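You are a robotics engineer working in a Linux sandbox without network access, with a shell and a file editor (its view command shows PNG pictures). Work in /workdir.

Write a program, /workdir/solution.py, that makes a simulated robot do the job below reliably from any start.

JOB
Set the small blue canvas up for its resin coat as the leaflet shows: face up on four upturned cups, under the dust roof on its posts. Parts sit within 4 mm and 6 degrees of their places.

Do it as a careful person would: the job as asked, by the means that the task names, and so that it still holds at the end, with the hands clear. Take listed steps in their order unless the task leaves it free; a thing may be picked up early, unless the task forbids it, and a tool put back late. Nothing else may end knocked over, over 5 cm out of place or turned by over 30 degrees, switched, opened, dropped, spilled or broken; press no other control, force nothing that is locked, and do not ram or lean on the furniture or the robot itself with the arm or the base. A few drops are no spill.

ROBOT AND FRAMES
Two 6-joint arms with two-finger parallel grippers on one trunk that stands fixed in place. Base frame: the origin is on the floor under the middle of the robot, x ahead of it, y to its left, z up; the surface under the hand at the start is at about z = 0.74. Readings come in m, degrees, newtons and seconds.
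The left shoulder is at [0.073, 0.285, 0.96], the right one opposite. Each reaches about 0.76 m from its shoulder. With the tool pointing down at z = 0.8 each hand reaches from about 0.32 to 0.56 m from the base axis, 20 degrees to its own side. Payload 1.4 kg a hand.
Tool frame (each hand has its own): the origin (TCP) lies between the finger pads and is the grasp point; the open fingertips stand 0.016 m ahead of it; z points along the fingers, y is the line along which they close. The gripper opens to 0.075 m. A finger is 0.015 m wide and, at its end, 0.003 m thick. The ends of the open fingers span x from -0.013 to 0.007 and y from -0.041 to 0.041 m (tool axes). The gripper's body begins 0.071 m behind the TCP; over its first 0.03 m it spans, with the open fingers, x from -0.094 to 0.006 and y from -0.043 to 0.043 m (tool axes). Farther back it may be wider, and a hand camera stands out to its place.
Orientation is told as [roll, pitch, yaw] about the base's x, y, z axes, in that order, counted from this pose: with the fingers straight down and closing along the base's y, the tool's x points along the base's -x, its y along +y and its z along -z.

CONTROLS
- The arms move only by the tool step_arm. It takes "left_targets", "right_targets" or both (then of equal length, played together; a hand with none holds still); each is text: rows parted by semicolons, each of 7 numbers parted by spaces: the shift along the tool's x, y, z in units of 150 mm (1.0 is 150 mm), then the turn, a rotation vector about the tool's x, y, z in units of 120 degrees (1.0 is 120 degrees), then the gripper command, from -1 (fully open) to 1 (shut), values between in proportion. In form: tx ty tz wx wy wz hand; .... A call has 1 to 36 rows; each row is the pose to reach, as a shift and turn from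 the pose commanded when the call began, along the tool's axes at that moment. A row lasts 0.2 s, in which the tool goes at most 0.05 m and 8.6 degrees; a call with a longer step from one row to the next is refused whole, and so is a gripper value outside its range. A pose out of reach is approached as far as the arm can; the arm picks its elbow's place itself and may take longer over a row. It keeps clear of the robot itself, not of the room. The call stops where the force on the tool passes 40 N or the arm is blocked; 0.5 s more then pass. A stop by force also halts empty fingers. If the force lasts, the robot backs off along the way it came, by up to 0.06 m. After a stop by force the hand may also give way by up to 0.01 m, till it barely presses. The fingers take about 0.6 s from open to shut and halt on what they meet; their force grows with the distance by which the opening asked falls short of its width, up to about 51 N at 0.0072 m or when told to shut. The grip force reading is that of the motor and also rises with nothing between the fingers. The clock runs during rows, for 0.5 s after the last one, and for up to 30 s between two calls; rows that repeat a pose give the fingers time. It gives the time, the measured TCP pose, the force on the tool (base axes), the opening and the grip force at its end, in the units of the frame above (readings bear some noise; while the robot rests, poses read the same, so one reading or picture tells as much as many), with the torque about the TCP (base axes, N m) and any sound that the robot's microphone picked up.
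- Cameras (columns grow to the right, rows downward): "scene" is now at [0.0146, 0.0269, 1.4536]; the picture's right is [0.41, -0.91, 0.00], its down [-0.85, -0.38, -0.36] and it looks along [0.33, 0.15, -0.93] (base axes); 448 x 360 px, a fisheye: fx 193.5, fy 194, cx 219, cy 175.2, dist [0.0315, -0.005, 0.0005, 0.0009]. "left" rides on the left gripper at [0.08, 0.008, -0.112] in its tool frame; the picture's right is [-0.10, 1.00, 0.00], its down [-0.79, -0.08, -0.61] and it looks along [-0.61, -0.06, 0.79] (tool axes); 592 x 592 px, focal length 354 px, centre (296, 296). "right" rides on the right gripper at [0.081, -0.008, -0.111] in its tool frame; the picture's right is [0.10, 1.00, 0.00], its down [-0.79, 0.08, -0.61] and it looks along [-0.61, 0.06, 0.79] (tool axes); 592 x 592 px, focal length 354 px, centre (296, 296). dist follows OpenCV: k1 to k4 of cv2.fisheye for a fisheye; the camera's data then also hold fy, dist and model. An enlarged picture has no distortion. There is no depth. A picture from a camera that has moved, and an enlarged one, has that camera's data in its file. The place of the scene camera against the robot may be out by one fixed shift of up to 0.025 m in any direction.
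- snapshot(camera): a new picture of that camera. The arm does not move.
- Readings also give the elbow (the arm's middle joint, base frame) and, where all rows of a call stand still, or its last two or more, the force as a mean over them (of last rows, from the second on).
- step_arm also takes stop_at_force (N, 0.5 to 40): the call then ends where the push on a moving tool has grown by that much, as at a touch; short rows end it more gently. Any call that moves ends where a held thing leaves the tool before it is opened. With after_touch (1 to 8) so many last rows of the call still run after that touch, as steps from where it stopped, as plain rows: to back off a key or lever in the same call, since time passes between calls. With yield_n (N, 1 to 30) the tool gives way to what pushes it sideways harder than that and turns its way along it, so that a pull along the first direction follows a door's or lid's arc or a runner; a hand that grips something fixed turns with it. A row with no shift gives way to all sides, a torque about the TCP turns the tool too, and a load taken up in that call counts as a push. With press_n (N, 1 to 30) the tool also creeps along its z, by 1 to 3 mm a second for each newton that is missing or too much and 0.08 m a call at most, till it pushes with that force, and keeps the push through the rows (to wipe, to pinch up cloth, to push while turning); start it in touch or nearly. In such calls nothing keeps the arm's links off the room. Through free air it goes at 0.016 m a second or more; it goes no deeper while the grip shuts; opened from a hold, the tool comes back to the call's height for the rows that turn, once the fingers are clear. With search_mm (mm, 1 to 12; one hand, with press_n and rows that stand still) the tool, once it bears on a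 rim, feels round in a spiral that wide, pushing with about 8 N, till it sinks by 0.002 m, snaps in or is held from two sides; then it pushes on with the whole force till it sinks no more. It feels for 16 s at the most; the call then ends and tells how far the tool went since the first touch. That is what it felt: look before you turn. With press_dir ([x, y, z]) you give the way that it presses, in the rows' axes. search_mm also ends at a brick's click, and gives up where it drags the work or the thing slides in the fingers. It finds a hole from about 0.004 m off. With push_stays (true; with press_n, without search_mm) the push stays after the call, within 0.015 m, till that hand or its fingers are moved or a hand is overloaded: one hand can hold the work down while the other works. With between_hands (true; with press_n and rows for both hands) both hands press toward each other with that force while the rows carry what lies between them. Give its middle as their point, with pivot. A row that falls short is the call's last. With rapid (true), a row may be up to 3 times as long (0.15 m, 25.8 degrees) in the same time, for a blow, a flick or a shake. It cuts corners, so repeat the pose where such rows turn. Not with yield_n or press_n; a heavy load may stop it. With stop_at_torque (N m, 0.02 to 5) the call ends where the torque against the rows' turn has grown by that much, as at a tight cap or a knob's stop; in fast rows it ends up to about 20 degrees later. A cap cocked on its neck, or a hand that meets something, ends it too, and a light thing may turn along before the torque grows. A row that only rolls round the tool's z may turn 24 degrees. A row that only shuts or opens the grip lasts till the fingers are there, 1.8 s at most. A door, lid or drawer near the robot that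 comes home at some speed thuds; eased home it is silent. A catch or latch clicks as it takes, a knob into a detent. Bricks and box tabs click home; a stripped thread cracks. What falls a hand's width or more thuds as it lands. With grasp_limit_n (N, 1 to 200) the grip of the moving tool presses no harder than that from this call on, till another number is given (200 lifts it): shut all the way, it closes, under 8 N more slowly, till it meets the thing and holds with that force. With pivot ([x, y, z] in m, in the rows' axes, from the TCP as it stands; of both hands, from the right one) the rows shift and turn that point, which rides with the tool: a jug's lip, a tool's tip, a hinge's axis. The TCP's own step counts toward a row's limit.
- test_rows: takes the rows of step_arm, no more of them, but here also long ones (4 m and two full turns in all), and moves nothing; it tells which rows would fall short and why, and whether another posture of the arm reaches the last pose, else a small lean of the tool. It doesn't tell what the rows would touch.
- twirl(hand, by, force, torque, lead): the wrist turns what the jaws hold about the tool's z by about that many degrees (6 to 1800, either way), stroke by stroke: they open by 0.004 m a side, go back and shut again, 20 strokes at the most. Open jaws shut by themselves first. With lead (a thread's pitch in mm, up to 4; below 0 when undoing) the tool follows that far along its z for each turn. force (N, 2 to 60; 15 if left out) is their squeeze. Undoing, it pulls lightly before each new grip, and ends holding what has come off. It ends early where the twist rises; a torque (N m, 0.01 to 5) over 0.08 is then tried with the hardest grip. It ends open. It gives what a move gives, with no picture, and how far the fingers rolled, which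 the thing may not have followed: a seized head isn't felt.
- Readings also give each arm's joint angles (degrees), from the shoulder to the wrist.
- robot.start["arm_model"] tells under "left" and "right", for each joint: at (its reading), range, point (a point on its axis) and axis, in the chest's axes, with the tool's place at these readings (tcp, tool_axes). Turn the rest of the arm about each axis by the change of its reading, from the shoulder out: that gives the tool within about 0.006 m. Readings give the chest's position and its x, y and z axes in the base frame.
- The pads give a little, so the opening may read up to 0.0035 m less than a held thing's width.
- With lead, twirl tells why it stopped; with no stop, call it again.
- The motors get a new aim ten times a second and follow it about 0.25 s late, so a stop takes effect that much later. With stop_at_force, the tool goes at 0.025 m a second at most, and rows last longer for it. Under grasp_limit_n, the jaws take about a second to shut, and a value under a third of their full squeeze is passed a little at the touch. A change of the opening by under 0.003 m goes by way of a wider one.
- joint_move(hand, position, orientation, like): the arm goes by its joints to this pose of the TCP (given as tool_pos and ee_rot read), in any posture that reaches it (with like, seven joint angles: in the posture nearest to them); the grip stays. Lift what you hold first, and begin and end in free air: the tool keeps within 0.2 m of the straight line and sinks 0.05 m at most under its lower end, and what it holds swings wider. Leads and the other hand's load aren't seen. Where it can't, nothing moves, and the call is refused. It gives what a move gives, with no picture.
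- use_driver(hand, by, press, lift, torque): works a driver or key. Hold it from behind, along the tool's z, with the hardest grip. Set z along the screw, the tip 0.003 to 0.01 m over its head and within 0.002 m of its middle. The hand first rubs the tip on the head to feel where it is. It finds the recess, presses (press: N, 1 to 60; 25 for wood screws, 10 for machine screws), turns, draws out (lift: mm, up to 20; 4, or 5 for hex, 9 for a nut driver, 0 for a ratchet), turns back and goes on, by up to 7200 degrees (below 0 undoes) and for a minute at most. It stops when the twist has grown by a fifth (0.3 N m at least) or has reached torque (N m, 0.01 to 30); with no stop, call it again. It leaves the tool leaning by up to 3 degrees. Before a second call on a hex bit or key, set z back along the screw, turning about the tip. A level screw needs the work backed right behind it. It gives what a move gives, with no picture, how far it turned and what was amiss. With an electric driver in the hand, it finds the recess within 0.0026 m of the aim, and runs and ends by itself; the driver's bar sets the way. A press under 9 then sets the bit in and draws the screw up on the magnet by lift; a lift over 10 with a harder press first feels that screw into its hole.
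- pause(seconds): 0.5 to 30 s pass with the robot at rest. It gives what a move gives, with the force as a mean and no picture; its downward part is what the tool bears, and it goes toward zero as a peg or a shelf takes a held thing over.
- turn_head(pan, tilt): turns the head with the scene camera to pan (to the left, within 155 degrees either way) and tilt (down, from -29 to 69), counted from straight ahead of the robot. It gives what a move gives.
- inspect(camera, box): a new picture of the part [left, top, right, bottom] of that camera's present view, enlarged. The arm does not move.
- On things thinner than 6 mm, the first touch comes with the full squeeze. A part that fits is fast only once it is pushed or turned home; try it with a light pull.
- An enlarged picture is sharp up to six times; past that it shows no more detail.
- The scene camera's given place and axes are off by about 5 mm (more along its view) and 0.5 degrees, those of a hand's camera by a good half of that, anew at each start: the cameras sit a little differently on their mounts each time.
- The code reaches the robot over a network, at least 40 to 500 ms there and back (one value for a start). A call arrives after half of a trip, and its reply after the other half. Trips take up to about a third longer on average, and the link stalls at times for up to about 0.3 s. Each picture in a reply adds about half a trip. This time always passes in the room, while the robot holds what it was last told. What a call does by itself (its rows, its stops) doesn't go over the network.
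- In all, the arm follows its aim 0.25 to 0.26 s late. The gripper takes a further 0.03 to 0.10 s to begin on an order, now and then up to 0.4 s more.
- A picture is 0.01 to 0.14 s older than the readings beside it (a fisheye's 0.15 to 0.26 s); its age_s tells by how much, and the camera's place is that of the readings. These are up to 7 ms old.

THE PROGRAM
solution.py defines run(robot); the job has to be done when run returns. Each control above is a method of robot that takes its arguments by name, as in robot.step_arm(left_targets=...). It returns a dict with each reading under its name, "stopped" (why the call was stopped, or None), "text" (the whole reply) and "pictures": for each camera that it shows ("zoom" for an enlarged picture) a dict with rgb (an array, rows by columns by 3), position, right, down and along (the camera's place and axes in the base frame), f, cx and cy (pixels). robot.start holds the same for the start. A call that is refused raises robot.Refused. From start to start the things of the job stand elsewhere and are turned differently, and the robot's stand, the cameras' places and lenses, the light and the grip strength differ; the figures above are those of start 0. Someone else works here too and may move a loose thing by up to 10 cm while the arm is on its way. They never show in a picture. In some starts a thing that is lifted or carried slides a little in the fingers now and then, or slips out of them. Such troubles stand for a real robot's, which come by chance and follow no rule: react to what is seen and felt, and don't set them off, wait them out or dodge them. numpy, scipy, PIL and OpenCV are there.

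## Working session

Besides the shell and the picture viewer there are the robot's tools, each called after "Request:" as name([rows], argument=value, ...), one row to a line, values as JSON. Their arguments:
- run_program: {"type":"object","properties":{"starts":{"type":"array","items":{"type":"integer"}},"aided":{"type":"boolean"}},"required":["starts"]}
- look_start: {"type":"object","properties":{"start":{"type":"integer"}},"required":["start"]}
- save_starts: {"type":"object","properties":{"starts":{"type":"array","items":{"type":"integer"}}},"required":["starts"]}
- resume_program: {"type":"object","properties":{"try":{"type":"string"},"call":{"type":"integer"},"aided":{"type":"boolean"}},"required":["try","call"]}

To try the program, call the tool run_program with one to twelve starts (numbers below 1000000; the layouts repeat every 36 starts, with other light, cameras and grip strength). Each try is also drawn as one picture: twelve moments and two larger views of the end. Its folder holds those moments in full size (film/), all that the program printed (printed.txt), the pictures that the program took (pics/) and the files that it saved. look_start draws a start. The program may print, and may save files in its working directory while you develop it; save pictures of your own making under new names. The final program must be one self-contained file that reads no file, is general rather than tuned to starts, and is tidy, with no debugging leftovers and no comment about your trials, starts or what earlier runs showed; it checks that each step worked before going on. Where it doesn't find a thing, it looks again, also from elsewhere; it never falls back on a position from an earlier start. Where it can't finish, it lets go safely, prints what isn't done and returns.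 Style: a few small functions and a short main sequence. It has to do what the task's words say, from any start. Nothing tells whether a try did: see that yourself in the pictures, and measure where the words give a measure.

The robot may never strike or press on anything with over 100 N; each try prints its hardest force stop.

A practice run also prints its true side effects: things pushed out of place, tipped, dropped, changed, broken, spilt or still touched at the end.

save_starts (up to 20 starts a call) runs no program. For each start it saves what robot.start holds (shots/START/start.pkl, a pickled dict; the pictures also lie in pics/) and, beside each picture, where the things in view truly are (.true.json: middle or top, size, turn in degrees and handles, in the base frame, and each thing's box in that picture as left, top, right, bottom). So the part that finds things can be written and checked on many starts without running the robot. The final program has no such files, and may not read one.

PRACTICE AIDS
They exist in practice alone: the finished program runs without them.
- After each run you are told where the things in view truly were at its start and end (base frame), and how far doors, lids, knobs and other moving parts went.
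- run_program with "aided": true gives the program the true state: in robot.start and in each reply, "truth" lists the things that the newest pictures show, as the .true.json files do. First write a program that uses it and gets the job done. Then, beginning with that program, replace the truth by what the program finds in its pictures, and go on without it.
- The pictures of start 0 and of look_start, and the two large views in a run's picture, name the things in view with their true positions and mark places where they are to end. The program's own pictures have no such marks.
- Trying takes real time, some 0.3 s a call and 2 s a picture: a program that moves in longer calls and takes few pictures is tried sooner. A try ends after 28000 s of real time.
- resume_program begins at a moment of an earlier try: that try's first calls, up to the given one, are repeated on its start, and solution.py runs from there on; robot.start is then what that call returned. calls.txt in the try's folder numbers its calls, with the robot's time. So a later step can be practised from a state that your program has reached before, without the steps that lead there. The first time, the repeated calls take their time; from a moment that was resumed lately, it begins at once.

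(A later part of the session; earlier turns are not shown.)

```bash
cd /workdir && cat build.sh && ./build.sh && wc -l solution.py && awk 'length>120' solution.py | wc -l
```

```text
#!/bin/bash
# build.sh [extra files appended]; without extras: the final program, log lines stripped
cd /workdir
if [ $# = 0 ]; then cat src/[1-9]*.py | grep -v '^ *log(' > solution.py; else cat src/[1-9]*.py "$@" > solution.py; fi
python3 - <<'P'
import re
s=open('/workdir/solution.py').read()
s=re.sub(r'\n{4,}','\n\n\n',s)
s=re.sub(r'\n\n\n(    def )',r'\n\n\1',s)
s=re.sub(r'\n+(# -{20,})',r'\n\n\n\1',s)
open('/workdir/solution.py','w').write(s.rstrip()+'\n')
P
python3 -m py_compile solution.py
1556 solution.py
0
```

```bash
cd /workdir && sed -n 1,520p solution.py
```

```text
import copy
import itertools

import cv2
import numpy as np
from numpy.linalg import inv, norm
from scipy import ndimage
from scipy.optimize import least_squares
from scipy.spatial.transform import Rotation


class Trouble(Exception):
    """A step did not work as meant."""


# ---------------------------------------------------------------- poses (4 x 4; m, degrees)


def pose(place=(0, 0, 0), axes=np.eye(3)):
    out = np.eye(4)
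    out[:3, :3], out[:3, 3] = axes, place
    return out


def shift(x=0, y=0, z=0):
    return pose((x, y, z))


def turn(axis, degrees):
    i, j = {"x": (1, 2), "y": (2, 0), "z": (0, 1)}[axis]
    c, s = np.cos(np.radians(degrees)), np.sin(np.radians(degrees))
    out = np.tile(np.eye(4), np.shape(degrees) + (1, 1))
    out[..., i, i], out[..., i, j], out[..., j, i], out[..., j, j] = c, -s, s, c
    return out


def from_vector(v):
    """The pose of a shift and a rotation vector, six numbers in all."""
    return pose(v[:3], Rotation.from_rotvec(v[3:], degrees=True).as_matrix())


def to_vector(at):
    return np.r_[at[:3, 3], Rotation.from_matrix(at[:3, :3]).as_rotvec(degrees=True)]


def apply(at, points):
    """Points moved by a pose, or a list of points moved by each of many poses."""
    place = at[:3, 3] if at.ndim == 2 else at[..., None, :3, 3]
    return np.asarray(points) @ np.swapaxes(at[..., :3, :3], -1, -2) + place


def yaw(at):
    return np.degrees(np.arctan2(at[1, 0] - at[0, 1], at[0, 0] + at[1, 1]))


def lean(at):
    return np.degrees(np.arccos(np.clip(at[2, 2], -1, 1)))


def wrap(degrees, period=360):
    return (degrees + period / 2) % period - period / 2


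def apart(a, b):
    return norm(a[:2, 3] - b[:2, 3])


def about(frame, spread):
    """A spread of shifts and turns along the axes of a frame, as a spread of the origin's pose."""
    axes = frame[:3, :3]
    return np.block([[axes, np.radians(np.cross(frame[:3, 3], axes.T).T)], [0 * axes, axes]]) * spread


# ---------------------------------------------------------------- fitting outlines to pictures
# An edge point is a row of: place, tangent, outward direction, and the change of
# (brightness, warmth, greenness) on crossing it outward; no change given means any change.


class View:
    """A pinhole picture, its camera's pose and the pixels that the robot does not cover."""

    def __init__(self, picture, at):
        self.rgb, self.at, self.f = picture["rgb"], at, picture["f"]
        self.centre = np.array([picture["cx"], picture["cy"]]) - .5
        self.smooth = cv2.GaussianBlur(self.rgb.astype(np.float32), (0, 0), .9)
        r, g, b = cv2.split(np.log(self.smooth + 12))
        self.tone = cv2.merge([(r + g + b) / 3, r - b, g - r])
        self.free = np.zeros(r.shape, np.uint8)
        self.free[3:-3, 3:-3] = 1
        self.doubt = np.zeros((6, 0))  # the spread of the tray's pose between this view and the one fitted before

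    def pixels(self, points):
        local = apply(inv(self.at), points)
        return self.centre + self.f * local[..., :2] / np.maximum(local[..., 2:], .005)

    def cover(self, points):
        hull = cv2.convexHull(self.pixels(points).astype(np.int32))
        cv2.fillConvexPoly(self.free, hull, 0)

    def changed_since(self, earlier):
        """A copy in which all is covered that looks as it did in an earlier view."""
        view, change = copy.copy(self), cv2.blur(self.tone - earlier.tone, (3, 3))
        changed = norm(change - np.median(change, (0, 1)), axis=2) > .12
        view.free = self.free & cv2.dilate(cv2.erode(np.uint8(changed), np.ones((3, 3))), np.ones((21, 21)))
        return view


def sample(image, pixels):
    return cv2.remap(image, np.float32(pixels), None, cv2.INTER_LINEAR, borderMode=cv2.BORDER_REPLICATE)


def crossings(view, edges, at, reach):
    """Along each visible point's normal: edge strength, the point's motion with the pose, and colour."""
    points, axes = apply(at, edges[:, :3]), at[:3, :3]
    seen = sample(view.free, view.pixels(points)[None])[0] > 0 if len(points) else []
    if np.sum(seen) < 8:
        return np.zeros((0, 2 * reach + 1)), np.zeros((0, 6)), np.zeros((0, 2 * reach + 5, 3))
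    edges, points = edges[seen], points[seen]
    pixels = view.pixels(points)
    rates = np.stack([view.pixels(points + 1e-5 * axis) - pixels for axis in axes.T], 1) / 1e-5
    normal = np.einsum("na,nap->np", edges[:, 3:6], rates)[:, ::-1] * [1, -1]
    pull = np.einsum("nap,np->na", rates, normal)
    scale = (np.sign(np.sum(pull * edges[:, 6:9], 1)) / (norm(normal, axis=1) + 1e-9))[:, None]
    normal, pull = normal * scale, pull * scale
    across = pixels[:, None] + normal[:, None] * np.arange(-reach - 2, reach + 3)[:, None]
    tones = sample(view.tone, across)
    change, expected = tones[:, 4:] - tones[:, :-4], edges[:, 9:]
    size = np.sum(expected ** 2, 1)[:, None]
    strength = np.where(size > 0, np.einsum("nkc,nc->nk", change, expected) / (size + 1e-9),
                        norm(change, axis=2) / .15)
    return strength, np.c_[pull, np.radians(np.cross(edges[:, :3], pull))], sample(view.smooth, across)


def search(view, edges, at, spread):
    """The move within spread (a 6 x n root of a covariance) that lays most points on edges."""
    rates = crossings(view, edges, at, 1)[1]
    mean, cov = np.zeros(spread.shape[1]), np.eye(spread.shape[1]) * 1.5
    if not len(rates):
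        return mean
    rates = rates @ spread
    reach = int(np.clip(3.5 * np.quantile(norm(rates, axis=1), .9), 8, 160))
    strength = np.maximum(crossings(view, edges, at, reach)[0], 0)
    strength /= np.maximum(ndimage.maximum_filter1d(strength, 11), 1)
    draws = np.random.default_rng(0).standard_normal((3000, len(mean)))
    for _ in range(9):
        moves = mean + draws @ np.linalg.cholesky(cov).T
        offsets = moves @ rates.T
        width = max(1., .3 * np.median(offsets.std(0)))
        soft = ndimage.gaussian_filter1d(ndimage.maximum_filter1d(strength, int(2 * width) | 1), width / 2)
        soft[:, [0, -1]] = 0
        index = np.clip(np.rint(offsets).astype(int) + reach, 0, 2 * reach)
        score = soft[np.arange(len(rates)), index].mean(1) - .004 * np.sum(moves ** 2, 1)
        best = moves[np.argsort(-score)[:60]]
        mean, cov = best.mean(0), np.atleast_2d(np.cov(best.T)) + .1 * cov
    return best[0]


def nearest_edges(strength, colours, reach):
    """Per point: the offset of the likeliest edge in pixels, and its strength up to 1."""
    left, mid, right = strength[:, :-2], strength[:, 1:-1], strength[:, 2:]
    peak = np.where((mid >= left) & (mid >= right) & (mid > .25), np.minimum(mid, 1), 0)
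    offset, rows = np.arange(1 - reach, reach), np.arange(len(peak))
    best = np.argmax(peak * np.exp(-(offset / reach) ** 2 * 2), 1)
    steps = [colours[rows, best + i + 3] - colours[rows, best + i + 1] for i in range(3)]
    left, mid, right = (np.sum(step * steps[1], 1) for step in steps)
    fine = np.clip((right - left) / np.maximum(2 * (2 * mid - left - right), 1e-6), -1.2, 1.2)
    return np.where(peak[rows, best] > 0, offset[best] + fine, reach), peak[rows, best]


class Fit:
    """A shape fitted to a view: its pose, that pose's spread, the share of its edges found here and before."""

    def __init__(self, view, shape, guess, spread, before=None):
        spread = np.diag(spread) if np.ndim(spread) == 1 else spread
        move = search(view, shape((inv(guess) @ view.at)[:3, 3]), guess, spread)
        for reach in (9, 6, 4, 3, 3):
            at = guess @ from_vector(spread @ move)
            strength, rates, colours = crossings(view, shape((inv(at) @ view.at)[:3, 3]), at, reach)
            offset, weight = nearest_edges(strength, colours, reach)
            rates = rates @ spread
            wanted = offset + rates @ move
            for _ in range(4):
                trust = weight / (1 + ((wanted - rates @ move) / (reach / 3)) ** 2) ** 2
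                information = rates.T * trust @ rates + np.eye(len(move))
                move = np.linalg.solve(information, rates.T @ (trust * wanted))
        self.at = guess @ from_vector(spread @ move)
        self.spread = spread @ inv(np.linalg.cholesky(information)).T
        self.count = np.sum((weight > 0) & (abs(wanted - rates @ move) < 1.5)) + (before.count if before else 0)
        self.visible = len(weight) + (before.visible if before else 0)
        self.stray = move @ move + (before.stray if before else 0)
        self.share, self.hidden = self.count / max(self.visible, 20), self.visible < 20

    def merit(self):
        return self.share - 5 / (self.count + 1)


def edge_maps(view, change, warmth, blur):
    """For 16 directions: where an edge of that kind, with that warmth inside it, is near."""
    maps = []
    for angle in np.arange(16) * np.pi / 8:
        outer, inner = (cv2.warpAffine(view.tone, np.array([[1, 0, -d * np.cos(angle)], [0, 1, -d * np.sin(angle)]]),
                                       view.free.shape[::-1], borderMode=cv2.BORDER_REPLICATE) for d in (1.5, -1.5))
        step = outer - inner
        strength = step @ change / (change @ change) if any(change) else norm(step, axis=2) / .15
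        maps.append(strength * (warmth[0] < inner[..., 1]) * (inner[..., 1] < warmth[1]) * view.free)
    maps = np.float32(np.clip(maps, 0, 1) * (maps > .9 * np.max(maps, 0)))
    return np.array([cv2.blur(cv2.dilate(m, np.ones((blur, blur))), (3, 3)) for m in maps])


def candidates(view, shape, warmth, places, turns, count):
    """The likeliest poses of a shape among a grid of places and a list of turns."""
    maps, best, best_turn = {}, np.zeros(places.shape[:2]), np.zeros(places.shape[:2], int)
    for (k, turned), strip in itertools.product(enumerate(turns), np.array_split(range(len(places)), 4)):
        edges = shape(apply(inv(turned), view.at[:3, 3] - places[strip].mean((0, 1))))
        edges = edges[np.linspace(0, len(edges) - 1, 56).astype(int)]
        points = places[strip][:, :, None] + apply(turned, edges[:, :3])
        pixels = view.pixels(points)
        along, out = (view.pixels(points + .001 * edges[:, i:i + 3] @ turned[:3, :3].T) - pixels for i in (3, 6))
        flip = np.sign(along[..., 1] * out[..., 0] - along[..., 0] * out[..., 1])
        sector = np.rint(np.arctan2(-along[..., 0] * flip, along[..., 1] * flip) * 8 / np.pi).astype(int) % 16
        u, v = np.moveaxis(np.clip(pixels + .5, 0, np.array(view.free.shape[::-1]) - 1).astype(int), -1, 0)
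        score = 0
        for i, change in enumerate(edges[:, 9:]):
            if tuple(change) not in maps:
                maps[tuple(change)] = edge_maps(view, change, warmth, 7)
            score = score + maps[tuple(change)][sector[..., i], v[..., i], u[..., i]]
        best_turn[strip] = np.where(score > best[strip], k, best_turn[strip])
        best[strip] = np.maximum(score, best[strip])
    poses = []
    for _ in range(count):
        i, j = np.unravel_index(best.argmax(), best.shape)
        poses.append(pose(places[i, j]) @ turns[best_turn[i, j]])
        best[norm(places - places[i, j], axis=2) < .03] = 0
    return poses


# ---------------------------------------------------------------- the parts' shapes
# A part's frame lies in the middle of its foot, z upward.

WARMER, COLDER, BRIGHTER, DARKER, REDDER, ANY = np.array(
    [[0, .25, 0], [0, -.2, 0], [.2, 0, 0], [-.1, 0, 0], [0, 0, -.3], [0, 0, 0]])


def ring(radius, z, change, half=(0, 0), centre=(0, 0), gap=.004):
    """Edge points of a level circle or, with half sides, of a rounded rectangle."""
    count = int(np.clip(1.6 * radius / gap, 0 if any(half) else 6, 12))
    rows = []
    for k, (sx, sy) in enumerate([(1, 1), (-1, 1), (-1, -1), (1, -1)]):
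        corner, following = np.multiply(half, (sx, sy)), np.multiply(half, (-sy, sx))
        steps = int(norm(following - corner) / gap + .1)
        rows += [[*corner, k + (i + .5) / count] for i in range(count)]
        rows += [[*(corner + (following - corner) * (i + .5) / steps), k + 1] for i in range(steps)]
    x, y, quarter = np.array(rows).T
    c, s, o = np.cos(quarter * np.pi / 2), np.sin(quarter * np.pi / 2), np.zeros(len(x))
    return np.c_[centre[0] + x + radius * c, centre[1] + y + radius * s, o + z,
                 -s, c, o, c, s, o, np.tile(change, (len(x), 1))]


def outline(eye, profile, change, sides=0, ends=(True, True), **where):
    """Silhouette, seen from eye, of the convex solid through rings that are given as (radius, z)."""
    widest = max(profile)[0]
    base = ring(widest, 0, change, **where)
    rings = [base[:, :3] + base[:, 6:9] * (radius - widest) + [0, 0, z] for radius, z in profile]
    facing = [np.sum(np.cross(base[:, 3:6], upper - lower) * (eye - lower), 1) > 0
              for lower, upper in zip(rings, rings[1:])]
    facing = [eye[2] < profile[0][1]] + facing + [eye[2] > profile[-1][1]]
    parts = [np.c_[points, base[:, 3:]][below != above] for points, below, above in zip(rings, facing, facing[1:])]
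    parts = parts[not ends[0]:len(parts) - (not ends[1])]
    if sides:
        low, high = max(zip(profile, profile[1:]), key=lambda pair: pair[1][1] - pair[0][1])
        middle = np.r_[where.get("centre", (0, 0)), low[1]]
        slope, away = (high[0] - low[0]) / (high[1] - low[1]), eye - middle
        cosine = (low[0] + slope * away[2]) / (norm(away[:2]) + 1e-9)
        for sign in (1, -1) if abs(cosine) < 1 else ():
            angle = np.arctan2(away[1], away[0]) + sign * np.arccos(cosine)
            out = np.array([np.cos(angle), np.sin(angle), 0])
            up = out * slope + [0, 0, 1]
            parts.append([np.r_[middle + out * low[0] + up * (high[1] - low[1]) * (i + .5) / sides,
                                up, out, change] for i in range(sides)])
    return np.vstack(parts)


CORNERS = np.array([(1, 1), (-1, 1), (-1, -1), (1, -1)])
PADS, SOCKETS = CORNERS * .05, CORNERS * (.105, .085)
SLOTS = [(0, y) for y in (-.066, -.022, .022, .066)]
TABLE, FLOOR, SOCKET_DEPTH, SOCKET_TOP, BLOCK_TOP = .74, .004, .022, .026, .035
CUP_HEIGHT, CANVAS_HALF, CANVAS_THICK, POST_LENGTH, SKIRT = .045, .075, .018, .12, .02
LEAFLET_FACE = shift(y=-.094) @ turn("x", 62)
FINGER = np.array([[7.3, 1.9, 13.2], [7.1, 6.6, -12.6], [6.9, 23, -51.2],
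                   [-5.1, .3, 16.5], [-18.4, .3, 1.8], [-28.2, .3, -14]]) / 1000


def tray_edges(eye):
    return np.vstack([outline(eye, [(.0117, FLOOR), (.0117, .014)], WARMER, half=(.113, .093))]
                     + [ring(.00635, SOCKET_TOP, BRIGHTER, centre=c) for c in SOCKETS]
                     + [ring(.01155, SOCKET_TOP, DARKER, centre=c) for c in SOCKETS]
                     + [ring(.0202, .008, DARKER, centre=c) for c in PADS])


def cup_edges(eye):
    return outline(eye, [(.0255, 0), (.0189, CUP_HEIGHT)], WARMER, sides=6, gap=.003)


def canvas_edges(eye):
    return np.vstack([outline(eye, [(.002, .0005), (.002, .0175)], change, half=(.073, .073), gap=gap)
                      for change, gap in [(WARMER, .004), (ANY, .006)]])


def post_edges(eye):
    profile = [(.004, 0), (.006, .0025), (.006, .1175), (.004, POST_LENGTH)]
    edges = np.vstack([outline(eye, profile, change, sides=24, gap=.0012) for change in (COLDER, ANY)])
    if norm(eye - [0, 0, POST_LENGTH]) < .13:  # in the fingers little of its top end shows, and that in shadow
        top = edges[:, 2] > .117
        edges[top, 9:] = 2 * BRIGHTER
        edges = np.repeat(edges, 1 + 2 * top, 0)
    return edges


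def lying_post_edges(eye):
    """On wood only the shadows along its sides set it off."""
    return outline(eye, [(.005, .001), (.005, POST_LENGTH - .001)], .8 * DARKER + .4 * COLDER, sides=24, gap=.0012)


def holder_edges(eye):
    return np.vstack([ring(.001, .026, DARKER, half=(.021, .085))]
                     + [ring(.0068, .026, BRIGHTER, centre=c) for c in SLOTS])


def full_holder_edges(eye):
    return np.vstack([ring(.001, .026, ANY, half=(.021, .085))] + [
        outline(eye, [(.006, .026), (.006, .122)], ANY, sides=16, ends=(False, True), centre=c) for c in SLOTS])


def roof_edges(eye):
    knob = [outline(eye, [(.0142, .04), (.0142, .051)], REDDER, sides=3, ends=(False, True), gap=.001),
            outline(eye, [(.0135, .022), (.0135, .03)], REDDER, ends=(True, False), gap=.001)]
    return np.vstack(knob + [outline(eye, [(.0063, 0), (.0063, .0215)], change, half=(.113, .093), gap=gap)
                             for change, gap in [(WARMER, .012), (ANY, .005)]])


def leaflet_edges(_):
    edges = ring(.001, 0, DARKER * 1.5, half=(.209, .147), centre=(0, .148), gap=.008)
    axes = LEAFLET_FACE[:3, :3].T
    return np.c_[apply(LEAFLET_FACE, edges[:, :3]), edges[:, 3:6] @ axes, edges[:, 6:9] @ axes, edges[:, 9:]]


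def finger_edges(width):
    rows = []
    for side in (1, -1):
        p = (FINGER + [0, width / 2, 0]) * [1, side, 1]
        rows += [np.r_[p[0] - [0, side * .001, 0], 0, 1, 0, 1, 0, 1, .3, 0, 0]] * 3
        rows += [np.r_[p[i] + (p[i + 1] - p[i]) * t, p[i + 1] - p[i], 0, side * out, 0, .3, 0, 0]
                 for i, out in [(0, 1), (1, 1), (3, -1), (4, -1)] for t in np.linspace(.08, .92, 12)]
    return np.array(rows)


def face_of(view, at, half):
    """The pattern in the plane of the canvas's face, by millimetres, up to half of them each way."""
    x, y = np.mgrid[-half:half + 1, -half:half + 1] / 1000
    pixels = view.pixels(apply(at, np.stack([x, y, 0 * x + CANVAS_THICK], -1)))
    tone = sample(view.tone, pixels)
    return (tone - cv2.blur(tone, (15, 15))) * sample(view.free, pixels)[..., None]


def by_painting(view, painting, at, reach=30):
    """The canvas's pose, shifted to where its painting shows, and how well that matches, up to 1."""
    seen = face_of(view, at, len(painting) // 2 + reach)
    match = np.max([cv2.matchTemplate(seen, np.rot90(painting, k), cv2.TM_CCOEFF_NORMED) for k in range(4)], 0)
    return at @ shift(*(np.array(np.unravel_index(match.argmax(), match.shape)) - reach) / 1000), match.max()


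def solid(half_x, half_y, low, high, rounding=0, at=np.eye(4)):
    """An upright box with rounded corners: its middle's pose, half sizes and corner radius."""
    return at @ shift(z=(low + high) / 2), np.array([half_x, half_y, (high - low) / 2]), rounding


def rod(radius, low, high, centre=(0, 0)):
    return solid(radius, radius, low, high, radius, shift(*centre))


def distance(points, solids):
    """Each point's distance from the nearest solid, negative inside."""
    flat = np.float32(np.reshape(points, (-1, 3)).T)
    least = np.ones_like(flat[0])
    for at, half, rounding in solids:
        back, core = np.float32(inv(at)), np.float32(half - [rounding, rounding, 0])
        x, y, z = abs(back[:3, :3] @ flat + back[:3, 3:]) - core[:, None]
        least = np.minimum(least, beyond(beyond(x, y) - np.float32(rounding), z))
    return least.reshape(np.shape(points)[:-1])


def beyond(a, b):
    """The signed distance from a corner, given those from its two sides."""
    return np.sqrt(np.maximum(a, 0) ** 2 + np.maximum(b, 0) ** 2) + np.minimum(np.maximum(a, b), 0)


# name: edges, solids, turn that leaves it looking the same, range of its colour's warmth
KINDS = {
    "tray": (tray_edges, [solid(.125, .105, 0, .014, .012)] + [rod(.012, 0, SOCKET_TOP, c) for c in SOCKETS],
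             180, (-.3, .6)),
    "cup": (cup_edges, [rod(.0255, 0, .015), rod(.0235, .015, .03), rod(.021, .03, CUP_HEIGHT)], 0, (-2, -.1)),
    "canvas": (canvas_edges, [solid(CANVAS_HALF, CANVAS_HALF, 0, CANVAS_THICK)], 90, (-3, .5)),
    "block": (None, [solid(.05, .05, 0, BLOCK_TOP)], 90, None),
    "holder": (holder_edges, [solid(.022, .086, 0, .026)], 180, (.35, 1.2)),
    "full holder": (full_holder_edges, [solid(.022, .086, 0, .026)], 180, (.35, 1.2)),
    "post": (post_edges, [rod(.006, 0, POST_LENGTH)], 0, (.5, 1.3)),
    "roof": (roof_edges, [solid(.119, .099, 0, .022), rod(.014, .022, .052)], 180, (-.3, .65)),
    "leaflet": (leaflet_edges, [solid(.21, .149, -.06, 0, at=LEAFLET_FACE @ shift(y=.149)),
                                solid(.2, .085, 0, .03)], 360, (-.3, .6)),
}


class Part:
    """A thing on the table, with its pose as last seen."""

    def __init__(self, name, at=None):
        self.name, self.at = name, at
        self.home = at  # where it was found
        self.place = self.stop = None  # where it belongs and where it is taken next, in the tray's frame
        self.touched = self.lost = self.done = False
        self.tries = 0
        self.painting = None  # the canvas's face as first seen
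        self.last_view = None  # the last overview in which it was found
        self.edges, self.body, self.period, self.warmth = KINDS[name]

    def solids(self, at=None):
        return [((self.at if at is None else at) @ own, half, rounding) for own, half, rounding in self.body]

    def corners(self, at=None):
        signs = np.array(list(itertools.product((1, -1), repeat=3)))
        return np.vstack([apply(own, signs * half) for own, half, _ in self.solids(at)])

    def shell(self):
        """Points spread over its body, in its own frame."""
        points = []
        for own, half, rounding in self.body:
            grid = np.array(list(itertools.product(*[np.linspace(-h, h, int(h / .012) + 2) for h in half])))
            if rounding == half[0]:
                grid[:, :2] /= np.maximum(norm(grid[:, :2], axis=1, keepdims=True) / rounding, 1)
            points.append(apply(own, grid[(grid[:, 2] < half[2]) | (half[2] > .02)]))
        return np.vstack(points)

    def edges_at(self, at):
        return lying_post_edges if self.name == "post" and lean(at) > 70 else self.edges

    def unhidden(self, at, others):
        """Its shape at that pose, less the edge points that other parts hide."""
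        solids = [s for other in others if other is not self for s in other.solids()]

        def shape(eye):
            edges = self.edges_at(at)(eye)
            rays = eye - edges[:, :3]
            steps = np.arange(.004, .2, .004)[:, None, None] * rays / norm(rays, axis=1)[:, None]
            return edges[distance(apply(at, edges[:, :3] + steps), solids).min(0) > .001]
        return shape

    def fit(self, view, at, spread, others, before=None):
        """Fits it near that pose; the canvas also by its painting, as its outline may be taken for the tray's."""
        fit = Fit(view, self.unhidden(at, others), at, spread, before)
        if self.painting is not None:
            at, match = by_painting(view, self.painting, fit.at)
            fit = Fit(view, self.unhidden(at, others), at, [.001, .001, 0, 0, 0, 1])
            fit.share += match / 3
        return fit


# ---------------------------------------------------------------- the arms' geometry

SIDES = {"left": 1, "right": -1}
DOWN = turn("y", 180)
LIMITS = np.array([[-140, -84, 24, -84, -80, -114], [140, 114, 171, 84, 80, 114]])
FULL_OPEN = .075
PINCH = shift(-.003, 0, .008)  # the middle of the pads' ends, in the tool's frame
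# Balls (x, y, z, radius in mm) that stand for one shut finger, a wedge, and for the rest of the hand.
FINGER_BALLS = np.array([[x, thick - r, z, r] for z, back, thick, r, count in
                         [(10, -10, 4, 7, 2), (-3, -22, 6, 7, 2), (-18, -36, 10, 8, 3), (-35, -55, 17, 9, 3),
                          (-55, -97, 24, 8, 6), (-66, -97, 24, 7, 5)]
                         for x in np.linspace(9 - r, back + r, count)]) / 1000
HAND_BALLS = np.array([[x, y, -85, 16] for x in (-10, -44, -80) for y in (-30, 0, 30)]
                      + [[-44, 0, z, 33] for z in (-115, -145, -170)]
                      + [[-85, 0, -112, 18], [87, 0, -121, 24], [52, 0, -120, 12], [20, 0, -120, 12]]) / 1000
# Convex pieces (mm) that cover half of the shut hand in its own camera's picture.
HAND_MASK = [[(9, -1, 15), (9, 4, 15), (-5, -1, 18), (-19, -1, 3), (-29, -1, -14), (9, 9, -13), (9, -1, -13)],
             [(9, 9, -12), (9, -1, -12), (-29, -1, -12), (-55, -1, -60), (9, -1, -70), (9, 26, -50), (9, 32, -70)],
             [(8, -45, -64.5), (8, 32, -64.5), (-20, 45, -100), (-20, 30, -140), (-20, -45, -140)]]


def links(side, q):
    """Poses of the shoulder, elbow, two wrist links and tool for (many sets of) joint angles."""
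    q = np.moveaxis(q, -1, 0)
    shoulder = shift(.06, .3 * SIDES[side], .96) @ turn("z", q[0]) @ shift(.02) @ turn("y", q[1])
    elbow = shoulder @ shift(z=.264) @ turn("y", q[2] - 90)
    upper_wrist = elbow @ shift(.245, 0, .06) @ turn("y", q[3] - 90)
    wrist = upper_wrist @ shift(z=-.074) @ turn("x", q[4])
    return shoulder, elbow, upper_wrist, wrist, wrist @ turn("z", q[5]) @ shift(-.044, 0, -.1663) @ DOWN


def joint_angles(side, tool):
    """Joint angles for (many) tool poses; beyond reach the elbow's falls under its limit."""
    x, y, z = np.moveaxis((tool @ [.044, 0, .1663, -1])[..., :3] * -1 - [.06, .3 * SIDES[side], .96], -1, 0)
    swing = np.arctan2(y, x)
    m = turn("z", -np.degrees(swing)) @ tool @ DOWN
    pitch = np.arctan2(m[..., 0, 2], m[..., 2, 2])
    out, up = np.hypot(x, y) - .02 + .074 * np.sin(pitch), z + .074 * np.cos(pitch)
    span, a, b = np.hypot(out, up), .264, np.hypot(.245, .06)
    lift = np.arctan2(out, up) - np.arccos(np.clip((a * a + span ** 2 - b * b) / (2 * a * span), -1, 1))
    bend = (np.arccos(np.clip((span ** 2 - a * a - b * b) / (2 * a * b), -1, 1)) + np.arctan2(.06, .245)
            - 5 * np.maximum(span - a - b, 0))
    return np.degrees(np.stack([swing, lift, bend, pitch + np.pi - lift - bend,
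                                -np.arcsin(np.clip(m[..., 1, 2], -1, 1)),
                                np.arctan2(m[..., 1, 0], m[..., 1, 1])], -1))


def arm_balls(frames, opening):
    """Centres and radii of the balls that stand for an arm."""
    shoulder, elbow, upper_wrist, _, tool = frames
    finger = FINGER_BALLS + [0, opening / 2, 0, 0]
    sets = [(tool, np.vstack([finger, finger * [1, -1, 1, 1], HAND_BALLS])),
            (upper_wrist, np.array([[0, 0, 0, .042], [.065, 0, -.074, .036], [.05, 0, -.03, .03]])),
            (elbow, np.array([[0, 0, 0, .05]] + [[x, 0, .06, .035] for x in (.06, .11, .16, .2)])),
```

Request:
run_program(starts=[153,154,155,156,157,158])

```text
start 153: the program ran to its end; ended at 730 s after 425 calls; force stops 0; side effects: none; picture: runs/049_start153/film.png
truly, at the start (base frame, m): drip tray middle [0.416, 0.063, 0.753], turned -88.0 degrees; riser cup middle [0.276, -0.121, 0.762], turned 163.0 degrees; riser cup middle [0.35, -0.241, 0.762], turned 80.0 degrees; riser cup middle [0.324, -0.33, 0.762], turned 13.0 degrees; riser cup middle [0.351, -0.155, 0.762], turned 178.0 degrees; small blue canvas middle [0.492, -0.204, 0.784], turned -88.0 degrees; roof post middle [0.442, -0.34, 0.804], turned -85.0 degrees; roof post middle [0.485, -0.336, 0.804], turned -85.0 degrees; roof post middle [0.529, -0.332, 0.804], turned -85.0 degrees; roof post middle [0.573, -0.328, 0.804], turned -85.0 degrees; dust roof middle [0.436, 0.33, 0.766], turned -90.0 degrees; yellow t-shirt middle [0.443, -0.581, 0.766], its own corners (two of the hem, then the upper outer ends) [[0.461, -0.589, 0.741], [0.427, -0.531, 0.741], [0.405, -0.494, 0.745], [0.509, -0.654, 0.741]], the middle of its top edge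 [0.442, -0.466, 0.741], 24% lying open; coating leaflet middle [0.661, 0.128, 0.873], turned -92.0 degrees; canvas block middle [0.492, -0.204, 0.757], turned -88.0 degrees; post holder middle [0.507, -0.334, 0.753], turned -85.0 degrees
truly, at the end (base frame, m): drip tray middle [0.416, 0.062, 0.753], turned -88.0 degrees; riser cup middle [0.365, 0.109, 0.766], turned 124.0 degrees; riser cup middle [0.368, 0.009, 0.766], turned 63.0 degrees; small blue canvas middle [0.415, 0.063, 0.798], turned -178.0 degrees; roof post middle [0.496, 0.171, 0.804], turned -16.0 degrees; roof post middle [0.327, 0.164, 0.804], turned -22.0 degrees; roof post middle [0.505, -0.039, 0.804], turned -51.0 degrees; roof post middle [0.335, -0.046, 0.804], turned -38.0 degrees; dust roof middle [0.414, 0.063, 0.87], turned -87.0 degrees; yellow t-shirt middle [0.443, -0.581, 0.766], its own corners (two of the hem, then the upper outer ends) [[0.461, -0.589, 0.741], [0.427, -0.531, 0.741], [0.405, -0.494, 0.745], [0.509, -0.654, 0.741]], the middle of its top edge [0.442, -0.466, 0.741], 24% lying open; red tape gun middle [0.445, 0.589, 0.769], turned 10.0 degrees
truly, parts that move: brown carton right bottom flap turns from 90 (shut) to 0 (open) degrees: -0 at the start, -0 to -0 on the way, -0 at the end; brown carton back bottom flap turns from 90 (shut) to 0 (open) degrees: 0 at the start, 0 to 0 on the way, 0 at the end
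The canvas lies on its cups under the roof.

start 154: the program ran to its end; ended at 1029 s after 546 calls; force stops 0; side effects: none; picture: runs/049_start154/film.png
truly, at the start (base frame, m): drip tray middle [0.484, -0.026, 0.753], turned -84.0 degrees; riser cup middle [0.318, -0.146, 0.762], turned 162.0 degrees; riser cup middle [0.366, -0.322, 0.762], turned -110.0 degrees; riser cup middle [0.318, -0.406, 0.762], turned 78.0 degrees; riser cup middle [0.453, -0.263, 0.762], turned -66.0 degrees; small blue canvas middle [0.583, -0.266, 0.784], turned -92.0 degrees; roof post middle [0.46, -0.383, 0.804], turned -90.0 degrees; roof post middle [0.504, -0.383, 0.804], turned -90.0 degrees; roof post middle [0.548, -0.383, 0.804], turned -90.0 degrees; roof post middle [0.592, -0.383, 0.804], turned -90.0 degrees; dust roof middle [0.483, 0.263, 0.766], turned 167.0 degrees; yellow t-shirt middle [0.493, -0.631, 0.766], its own corners (two of the hem, then the upper outer ends) [[0.511, -0.639, 0.741], [0.477, -0.58, 0.741], [0.455, -0.544, 0.745], [0.559, -0.704, 0.741]], the middle of its top edge [0.493, -0.516, 0.741], 24% lying open; post holder middle [0.526, -0.383, 0.753], turned -90.0 degrees
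truly, at the end (base frame, m): drip tray middle [0.483, -0.025, 0.753], turned -84.0 degrees; riser cup middle [0.429, 0.019, 0.766], turned 169.0 degrees; riser cup middle [0.44, -0.08, 0.766], turned 132.0 degrees; small blue canvas middle [0.482, -0.025, 0.798], turned -84.0 degrees; roof post middle [0.557, 0.088, 0.804], turned -40.0 degrees; roof post middle [0.579, -0.121, 0.804], turned -55.0 degrees; roof post middle [0.388, 0.07, 0.804], turned -24.0 degrees; roof post middle [0.41, -0.139, 0.804], turned -52.0 degrees; dust roof middle [0.483, -0.026, 0.87], turned 96.0 degrees; yellow t-shirt middle [0.493, -0.631, 0.766], its own corners (two of the hem, then the upper outer ends) [[0.511, -0.639, 0.741], [0.477, -0.58, 0.741], [0.455, -0.544, 0.745], [0.559, -0.704, 0.741]], the middle of its top edge [0.493, -0.516, 0.741], 24% lying open; brown carton back bottom flap middle [0.372, 0.815, 0.751], turned to 0.0 degrees (shut 90.0, open 0.0); red tape gun middle [0.495, 0.539, 0.769], turned 10.0 degrees
truly, parts that move: brown carton right bottom flap turns from 90 (shut) to 0 (open) degrees: -0 at the start, -0 to -0 on the way, -0 at the end; brown carton back bottom flap turns from 90 (shut) to 0 (open) degrees: 0 at the start, 0 to 0 on the way, 0 at the end
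Trouble: a post does not enter its socket
Trouble: a post does not enter its socket
Trouble: a post does not enter its socket
The canvas lies on its cups under the roof.

start 155: the program ran to its end; ended at 963 s after 527 calls; force stops 0; side effects: none; picture: runs/049_start155/film.png
truly, at the start (base frame, m): drip tray middle [0.468, -0.035, 0.753], turned 78.0 degrees; riser cup middle [0.337, -0.247, 0.762], turned 161.0 degrees; riser cup middle [0.428, -0.246, 0.762], turned -94.0 degrees; riser cup middle [0.388, -0.363, 0.762], turned 26.0 degrees; small blue canvas middle [0.556, -0.245, 0.784], turned -90.0 degrees; roof post middle [0.481, -0.376, 0.804], turned -85.0 degrees; roof post middle [0.525, -0.372, 0.804], turned -85.0 degrees; roof post middle [0.569, -0.368, 0.804], turned -85.0 degrees; roof post middle [0.613, -0.365, 0.804], turned -85.0 degrees; dust roof middle [0.445, 0.263, 0.766], turned -103.0 degrees; yellow t-shirt middle [0.493, -0.631, 0.766], its own corners (two of the hem, then the upper outer ends) [[0.511, -0.639, 0.741], [0.477, -0.581, 0.741], [0.455, -0.544, 0.745], [0.559, -0.704, 0.741]], the middle of its top edge [0.492, -0.516, 0.741], 24% lying open; post holder middle [0.547, -0.37, 0.753], turned -85.0 degrees; canvas block middle [0.556, -0.245, 0.757], turned -90.0 degrees
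truly, at the end (base frame, m): drip tray middle [0.468, -0.036, 0.753], turned 78.0 degrees; riser cup middle [0.409, -0.075, 0.766], turned -171.0 degrees; riser cup middle [0.429, 0.022, 0.766], turned -64.0 degrees; small blue canvas middle [0.467, -0.037, 0.798], turned -102.0 degrees; roof post middle [0.572, 0.049, 0.804], turned -31.0 degrees; roof post middle [0.407, 0.084, 0.804], turned -25.0 degrees; roof post middle [0.529, -0.157, 0.804], turned -59.0 degrees; roof post middle [0.363, -0.121, 0.804], turned -53.0 degrees; dust roof middle [0.468, -0.037, 0.87], turned -102.0 degrees; brown carton back bottom flap middle [0.372, 0.815, 0.751], turned to 0.0 degrees (shut 90.0, open 0.0); yellow t-shirt middle [0.493, -0.631, 0.766], its own corners (two of the hem, then the upper outer ends) [[0.511, -0.639, 0.741], [0.477, -0.581, 0.741], [0.455, -0.544, 0.745], [0.559, -0.704, 0.741]], the middle of its top edge [0.492, -0.516, 0.741], 24% lying open
truly, parts that move: brown carton back bottom flap turns from 90 (shut) to 0 (open) degrees: 0 at the start, 0 to 0 on the way, 0 at the end; brown carton right bottom flap turns from 90 (shut) to 0 (open) degrees: -0 at the start, -0 to -0 on the way, -0 at the end
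Trouble: a post does not enter its socket
The canvas lies on its cups under the roof.

start 156: the program ran to its end; ended at 748 s after 439 calls; force stops 0; side effects: none; picture: runs/049_start156/film.png
truly, at the start (base frame, m): drip tray middle [0.409, -0.043, 0.753], turned -93.0 degrees; riser cup middle [0.241, -0.126, 0.762], turned 69.0 degrees; riser cup middle [0.238, -0.265, 0.762], turned 51.0 degrees; riser cup middle [0.262, -0.425, 0.762], turned -40.0 degrees; riser cup middle [0.33, -0.287, 0.762], turned -25.0 degrees; small blue canvas middle [0.459, -0.3, 0.784], turned -90.0 degrees; roof post middle [0.366, -0.443, 0.804], turned -86.0 degrees; roof post middle [0.41, -0.44, 0.804], turned -86.0 degrees; roof post middle [0.454, -0.437, 0.804], turned -86.0 degrees; roof post middle [0.497, -0.434, 0.804], turned -86.0 degrees; dust roof middle [0.394, 0.233, 0.766], turned 6.0 degrees; yellow t-shirt middle [0.393, -0.681, 0.766], its own corners (two of the hem, then the upper outer ends) [[0.411, -0.689, 0.741], [0.377, -0.631, 0.741], [0.355, -0.594, 0.745], [0.459, -0.754, 0.741]], the middle of its top edge [0.392, -0.566, 0.741], 24% lying open; post holder middle [0.432, -0.439, 0.753], turned -86.0 degrees; canvas block middle [0.459, -0.3, 0.757], turned -90.0 degrees; coating leaflet middle [0.644, 0.004, 0.873], turned -89.0 degrees
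truly, at the end (base frame, m): drip tray middle [0.408, -0.043, 0.753], turned -94.0 degrees; riser cup middle [0.356, -0.09, 0.766], turned 42.0 degrees; riser cup middle [0.362, 0.009, 0.766], turned 70.0 degrees; small blue canvas middle [0.407, -0.043, 0.798], turned -93.0 degrees; roof post middle [0.5, 0.056, 0.804], turned -45.0 degrees; roof post middle [0.33, 0.066, 0.804], turned -39.0 degrees; roof post middle [0.487, -0.153, 0.804], turned -75.0 degrees; roof post middle [0.317, -0.143, 0.804], turned -33.0 degrees; dust roof middle [0.409, -0.041, 0.87], turned -94.0 degrees; brown carton back bottom flap middle [0.272, 0.765, 0.751], turned to 0.0 degrees (shut 90.0, open 0.0); yellow t-shirt middle [0.393, -0.681, 0.766], its own corners (two of the hem, then the upper outer ends) [[0.411, -0.689, 0.741], [0.377, -0.631, 0.741], [0.355, -0.594, 0.745], [0.459, -0.754, 0.741]], the middle of its top edge [0.392, -0.566, 0.741], 24% lying open; red tape gun middle [0.395, 0.489, 0.769], turned 10.0 degrees; post holder middle [0.432, -0.436, 0.753], turned -86.0 degrees; brown carton back wall middle [0.361, 0.765, 0.751], turned to 178.0 degrees (shut 90.0, open 0.0)
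truly, parts that move: brown carton back bottom flap turns from 90 (shut) to 0 (open) degrees: 0 at the start, 0 to 0 on the way, 0 at the end; brown carton back wall turns from 90 (shut) to 0 (open) degrees: 178 at the start, 178 to 178 on the way, 178 at the end; brown carton right bottom flap turns from 90 (shut) to 0 (open) degrees: -0 at the start, -0 to -0 on the way, -0 at the end; brown carton right wall turns from 90 (shut) to 0 (open) degrees: 2 at the start, 2 to 2 on the way, 2 at the end
Trouble: the left arm stopped: out of reach
The canvas lies on its cups under the roof.

start 157: the program ran to its end; ended at 956 s after 470 calls; force stops 0; side effects: none; picture: runs/049_start157/film.png
truly, at the start (base frame, m): drip tray middle [0.398, 0.061, 0.753], turned -90.0 degrees; riser cup middle [0.281, -0.121, 0.762], turned -21.0 degrees; riser cup middle [0.355, -0.24, 0.762], turned 0.0 degrees; riser cup middle [0.294, -0.336, 0.762], turned 9.0 degrees; riser cup middle [0.388, -0.158, 0.762], turned 51.0 degrees; small blue canvas middle [0.517, -0.204, 0.784], turned -90.0 degrees; roof post middle [0.416, -0.337, 0.804], turned -93.0 degrees; roof post middle [0.46, -0.339, 0.804], turned -93.0 degrees; roof post middle [0.504, -0.342, 0.804], turned -93.0 degrees; roof post middle [0.548, -0.344, 0.804], turned -93.0 degrees; dust roof middle [0.436, 0.33, 0.766], turned -90.0 degrees; yellow t-shirt middle [0.443, -0.581, 0.766], its own corners (two of the hem, then the upper outer ends) [[0.461, -0.589, 0.741], [0.427, -0.531, 0.741], [0.405, -0.494, 0.745], [0.509, -0.654, 0.741]], the middle of its top edge [0.442, -0.466, 0.741], 24% lying open; post holder middle [0.482, -0.341, 0.753], turned -93.0 degrees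; canvas block middle [0.517, -0.204, 0.757], turned -90.0 degrees; coating leaflet middle [0.698, 0.101, 0.873], turned -90.0 degrees
truly, at the end (base frame, m): drip tray middle [0.4, 0.06, 0.753], turned -90.0 degrees; riser cup middle [0.35, 0.111, 0.766], turned 8.0 degrees; riser cup middle [0.35, 0.009, 0.766], turned 74.0 degrees; small blue canvas middle [0.399, 0.061, 0.798], turned 178.0 degrees; roof post middle [0.486, 0.164, 0.804], turned -6.0 degrees; roof post middle [0.316, 0.166, 0.804], turned -30.0 degrees; roof post middle [0.485, -0.046, 0.804], turned -60.0 degrees; roof post middle [0.315, -0.044, 0.804], turned -44.0 degrees; dust roof middle [0.398, 0.059, 0.87], turned -90.0 degrees; yellow t-shirt middle [0.443, -0.581, 0.766], its own corners (two of the hem, then the upper outer ends) [[0.461, -0.589, 0.741], [0.427, -0.531, 0.741], [0.405, -0.494, 0.745], [0.509, -0.654, 0.741]], the middle of its top edge [0.442, -0.466, 0.741], 24% lying open; red tape gun middle [0.445, 0.589, 0.769], turned 10.0 degrees
truly, parts that move: brown carton right bottom flap turns from 90 (shut) to 0 (open) degrees: -0 at the start, -0 to -0 on the way, -0 at the end; brown carton back bottom flap turns from 90 (shut) to 0 (open) degrees: 0 at the start, 0 to 0 on the way, 0 at the end
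The canvas lies on its cups under the roof.

start 158: the program ran to its end; ended at 981 s after 447 calls; force stops 0; side effects: none; picture: runs/049_start158/film.png
truly, at the start (base frame, m): drip tray middle [0.482, -0.048, 0.753], turned -89.0 degrees; riser cup middle [0.324, -0.199, 0.762], turned -177.0 degrees; riser cup middle [0.404, -0.256, 0.762], turned -112.0 degrees; riser cup middle [0.359, -0.368, 0.762], turned 47.0 degrees; small blue canvas middle [0.542, -0.28, 0.784], turned -85.0 degrees; roof post middle [0.512, -0.406, 0.804], turned -93.0 degrees; roof post middle [0.556, -0.409, 0.804], turned -93.0 degrees; roof post middle [0.6, -0.411, 0.804], turned -93.0 degrees; roof post middle [0.644, -0.414, 0.804], turned -93.0 degrees; dust roof middle [0.475, 0.231, 0.766], turned -94.0 degrees; yellow t-shirt middle [0.493, -0.681, 0.766], its own corners (two of the hem, then the upper outer ends) [[0.511, -0.689, 0.741], [0.477, -0.63, 0.741], [0.455, -0.594, 0.745], [0.559, -0.754, 0.741]], the middle of its top edge [0.493, -0.566, 0.741], 24% lying open; post holder middle [0.578, -0.41, 0.753], turned -93.0 degrees; coating leaflet middle [0.712, 0.031, 0.873], turned -92.0 degrees
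truly, at the end (base frame, m): drip tray middle [0.481, -0.047, 0.753], turned -89.0 degrees; riser cup middle [0.433, -0.099, 0.766], turned -167.0 degrees; riser cup middle [0.43, 0.001, 0.766], turned 96.0 degrees; small blue canvas middle [0.481, -0.05, 0.798], turned -89.0 degrees; roof post middle [0.563, 0.06, 0.804], turned -23.0 degrees; roof post middle [0.568, -0.15, 0.804], turned -52.0 degrees; roof post middle [0.394, 0.055, 0.804], turned -34.0 degrees; roof post middle [0.399, -0.154, 0.804], turned -58.0 degrees; dust roof middle [0.483, -0.047, 0.87], turned -89.0 degrees; brown carton back bottom flap middle [0.372, 0.765, 0.751], turned to 0.0 degrees (shut 90.0, open 0.0)
truly, parts that move: brown carton back bottom flap turns from 90 (shut) to 0 (open) degrees: 0 at the start, 0 to 0 on the way, 0 at the end; brown carton right bottom flap turns from 90 (shut) to 0 (open) degrees: -0 at the start, -0 to -0 on the way, -0 at the end
The canvas lies on its cups under the roof.
```

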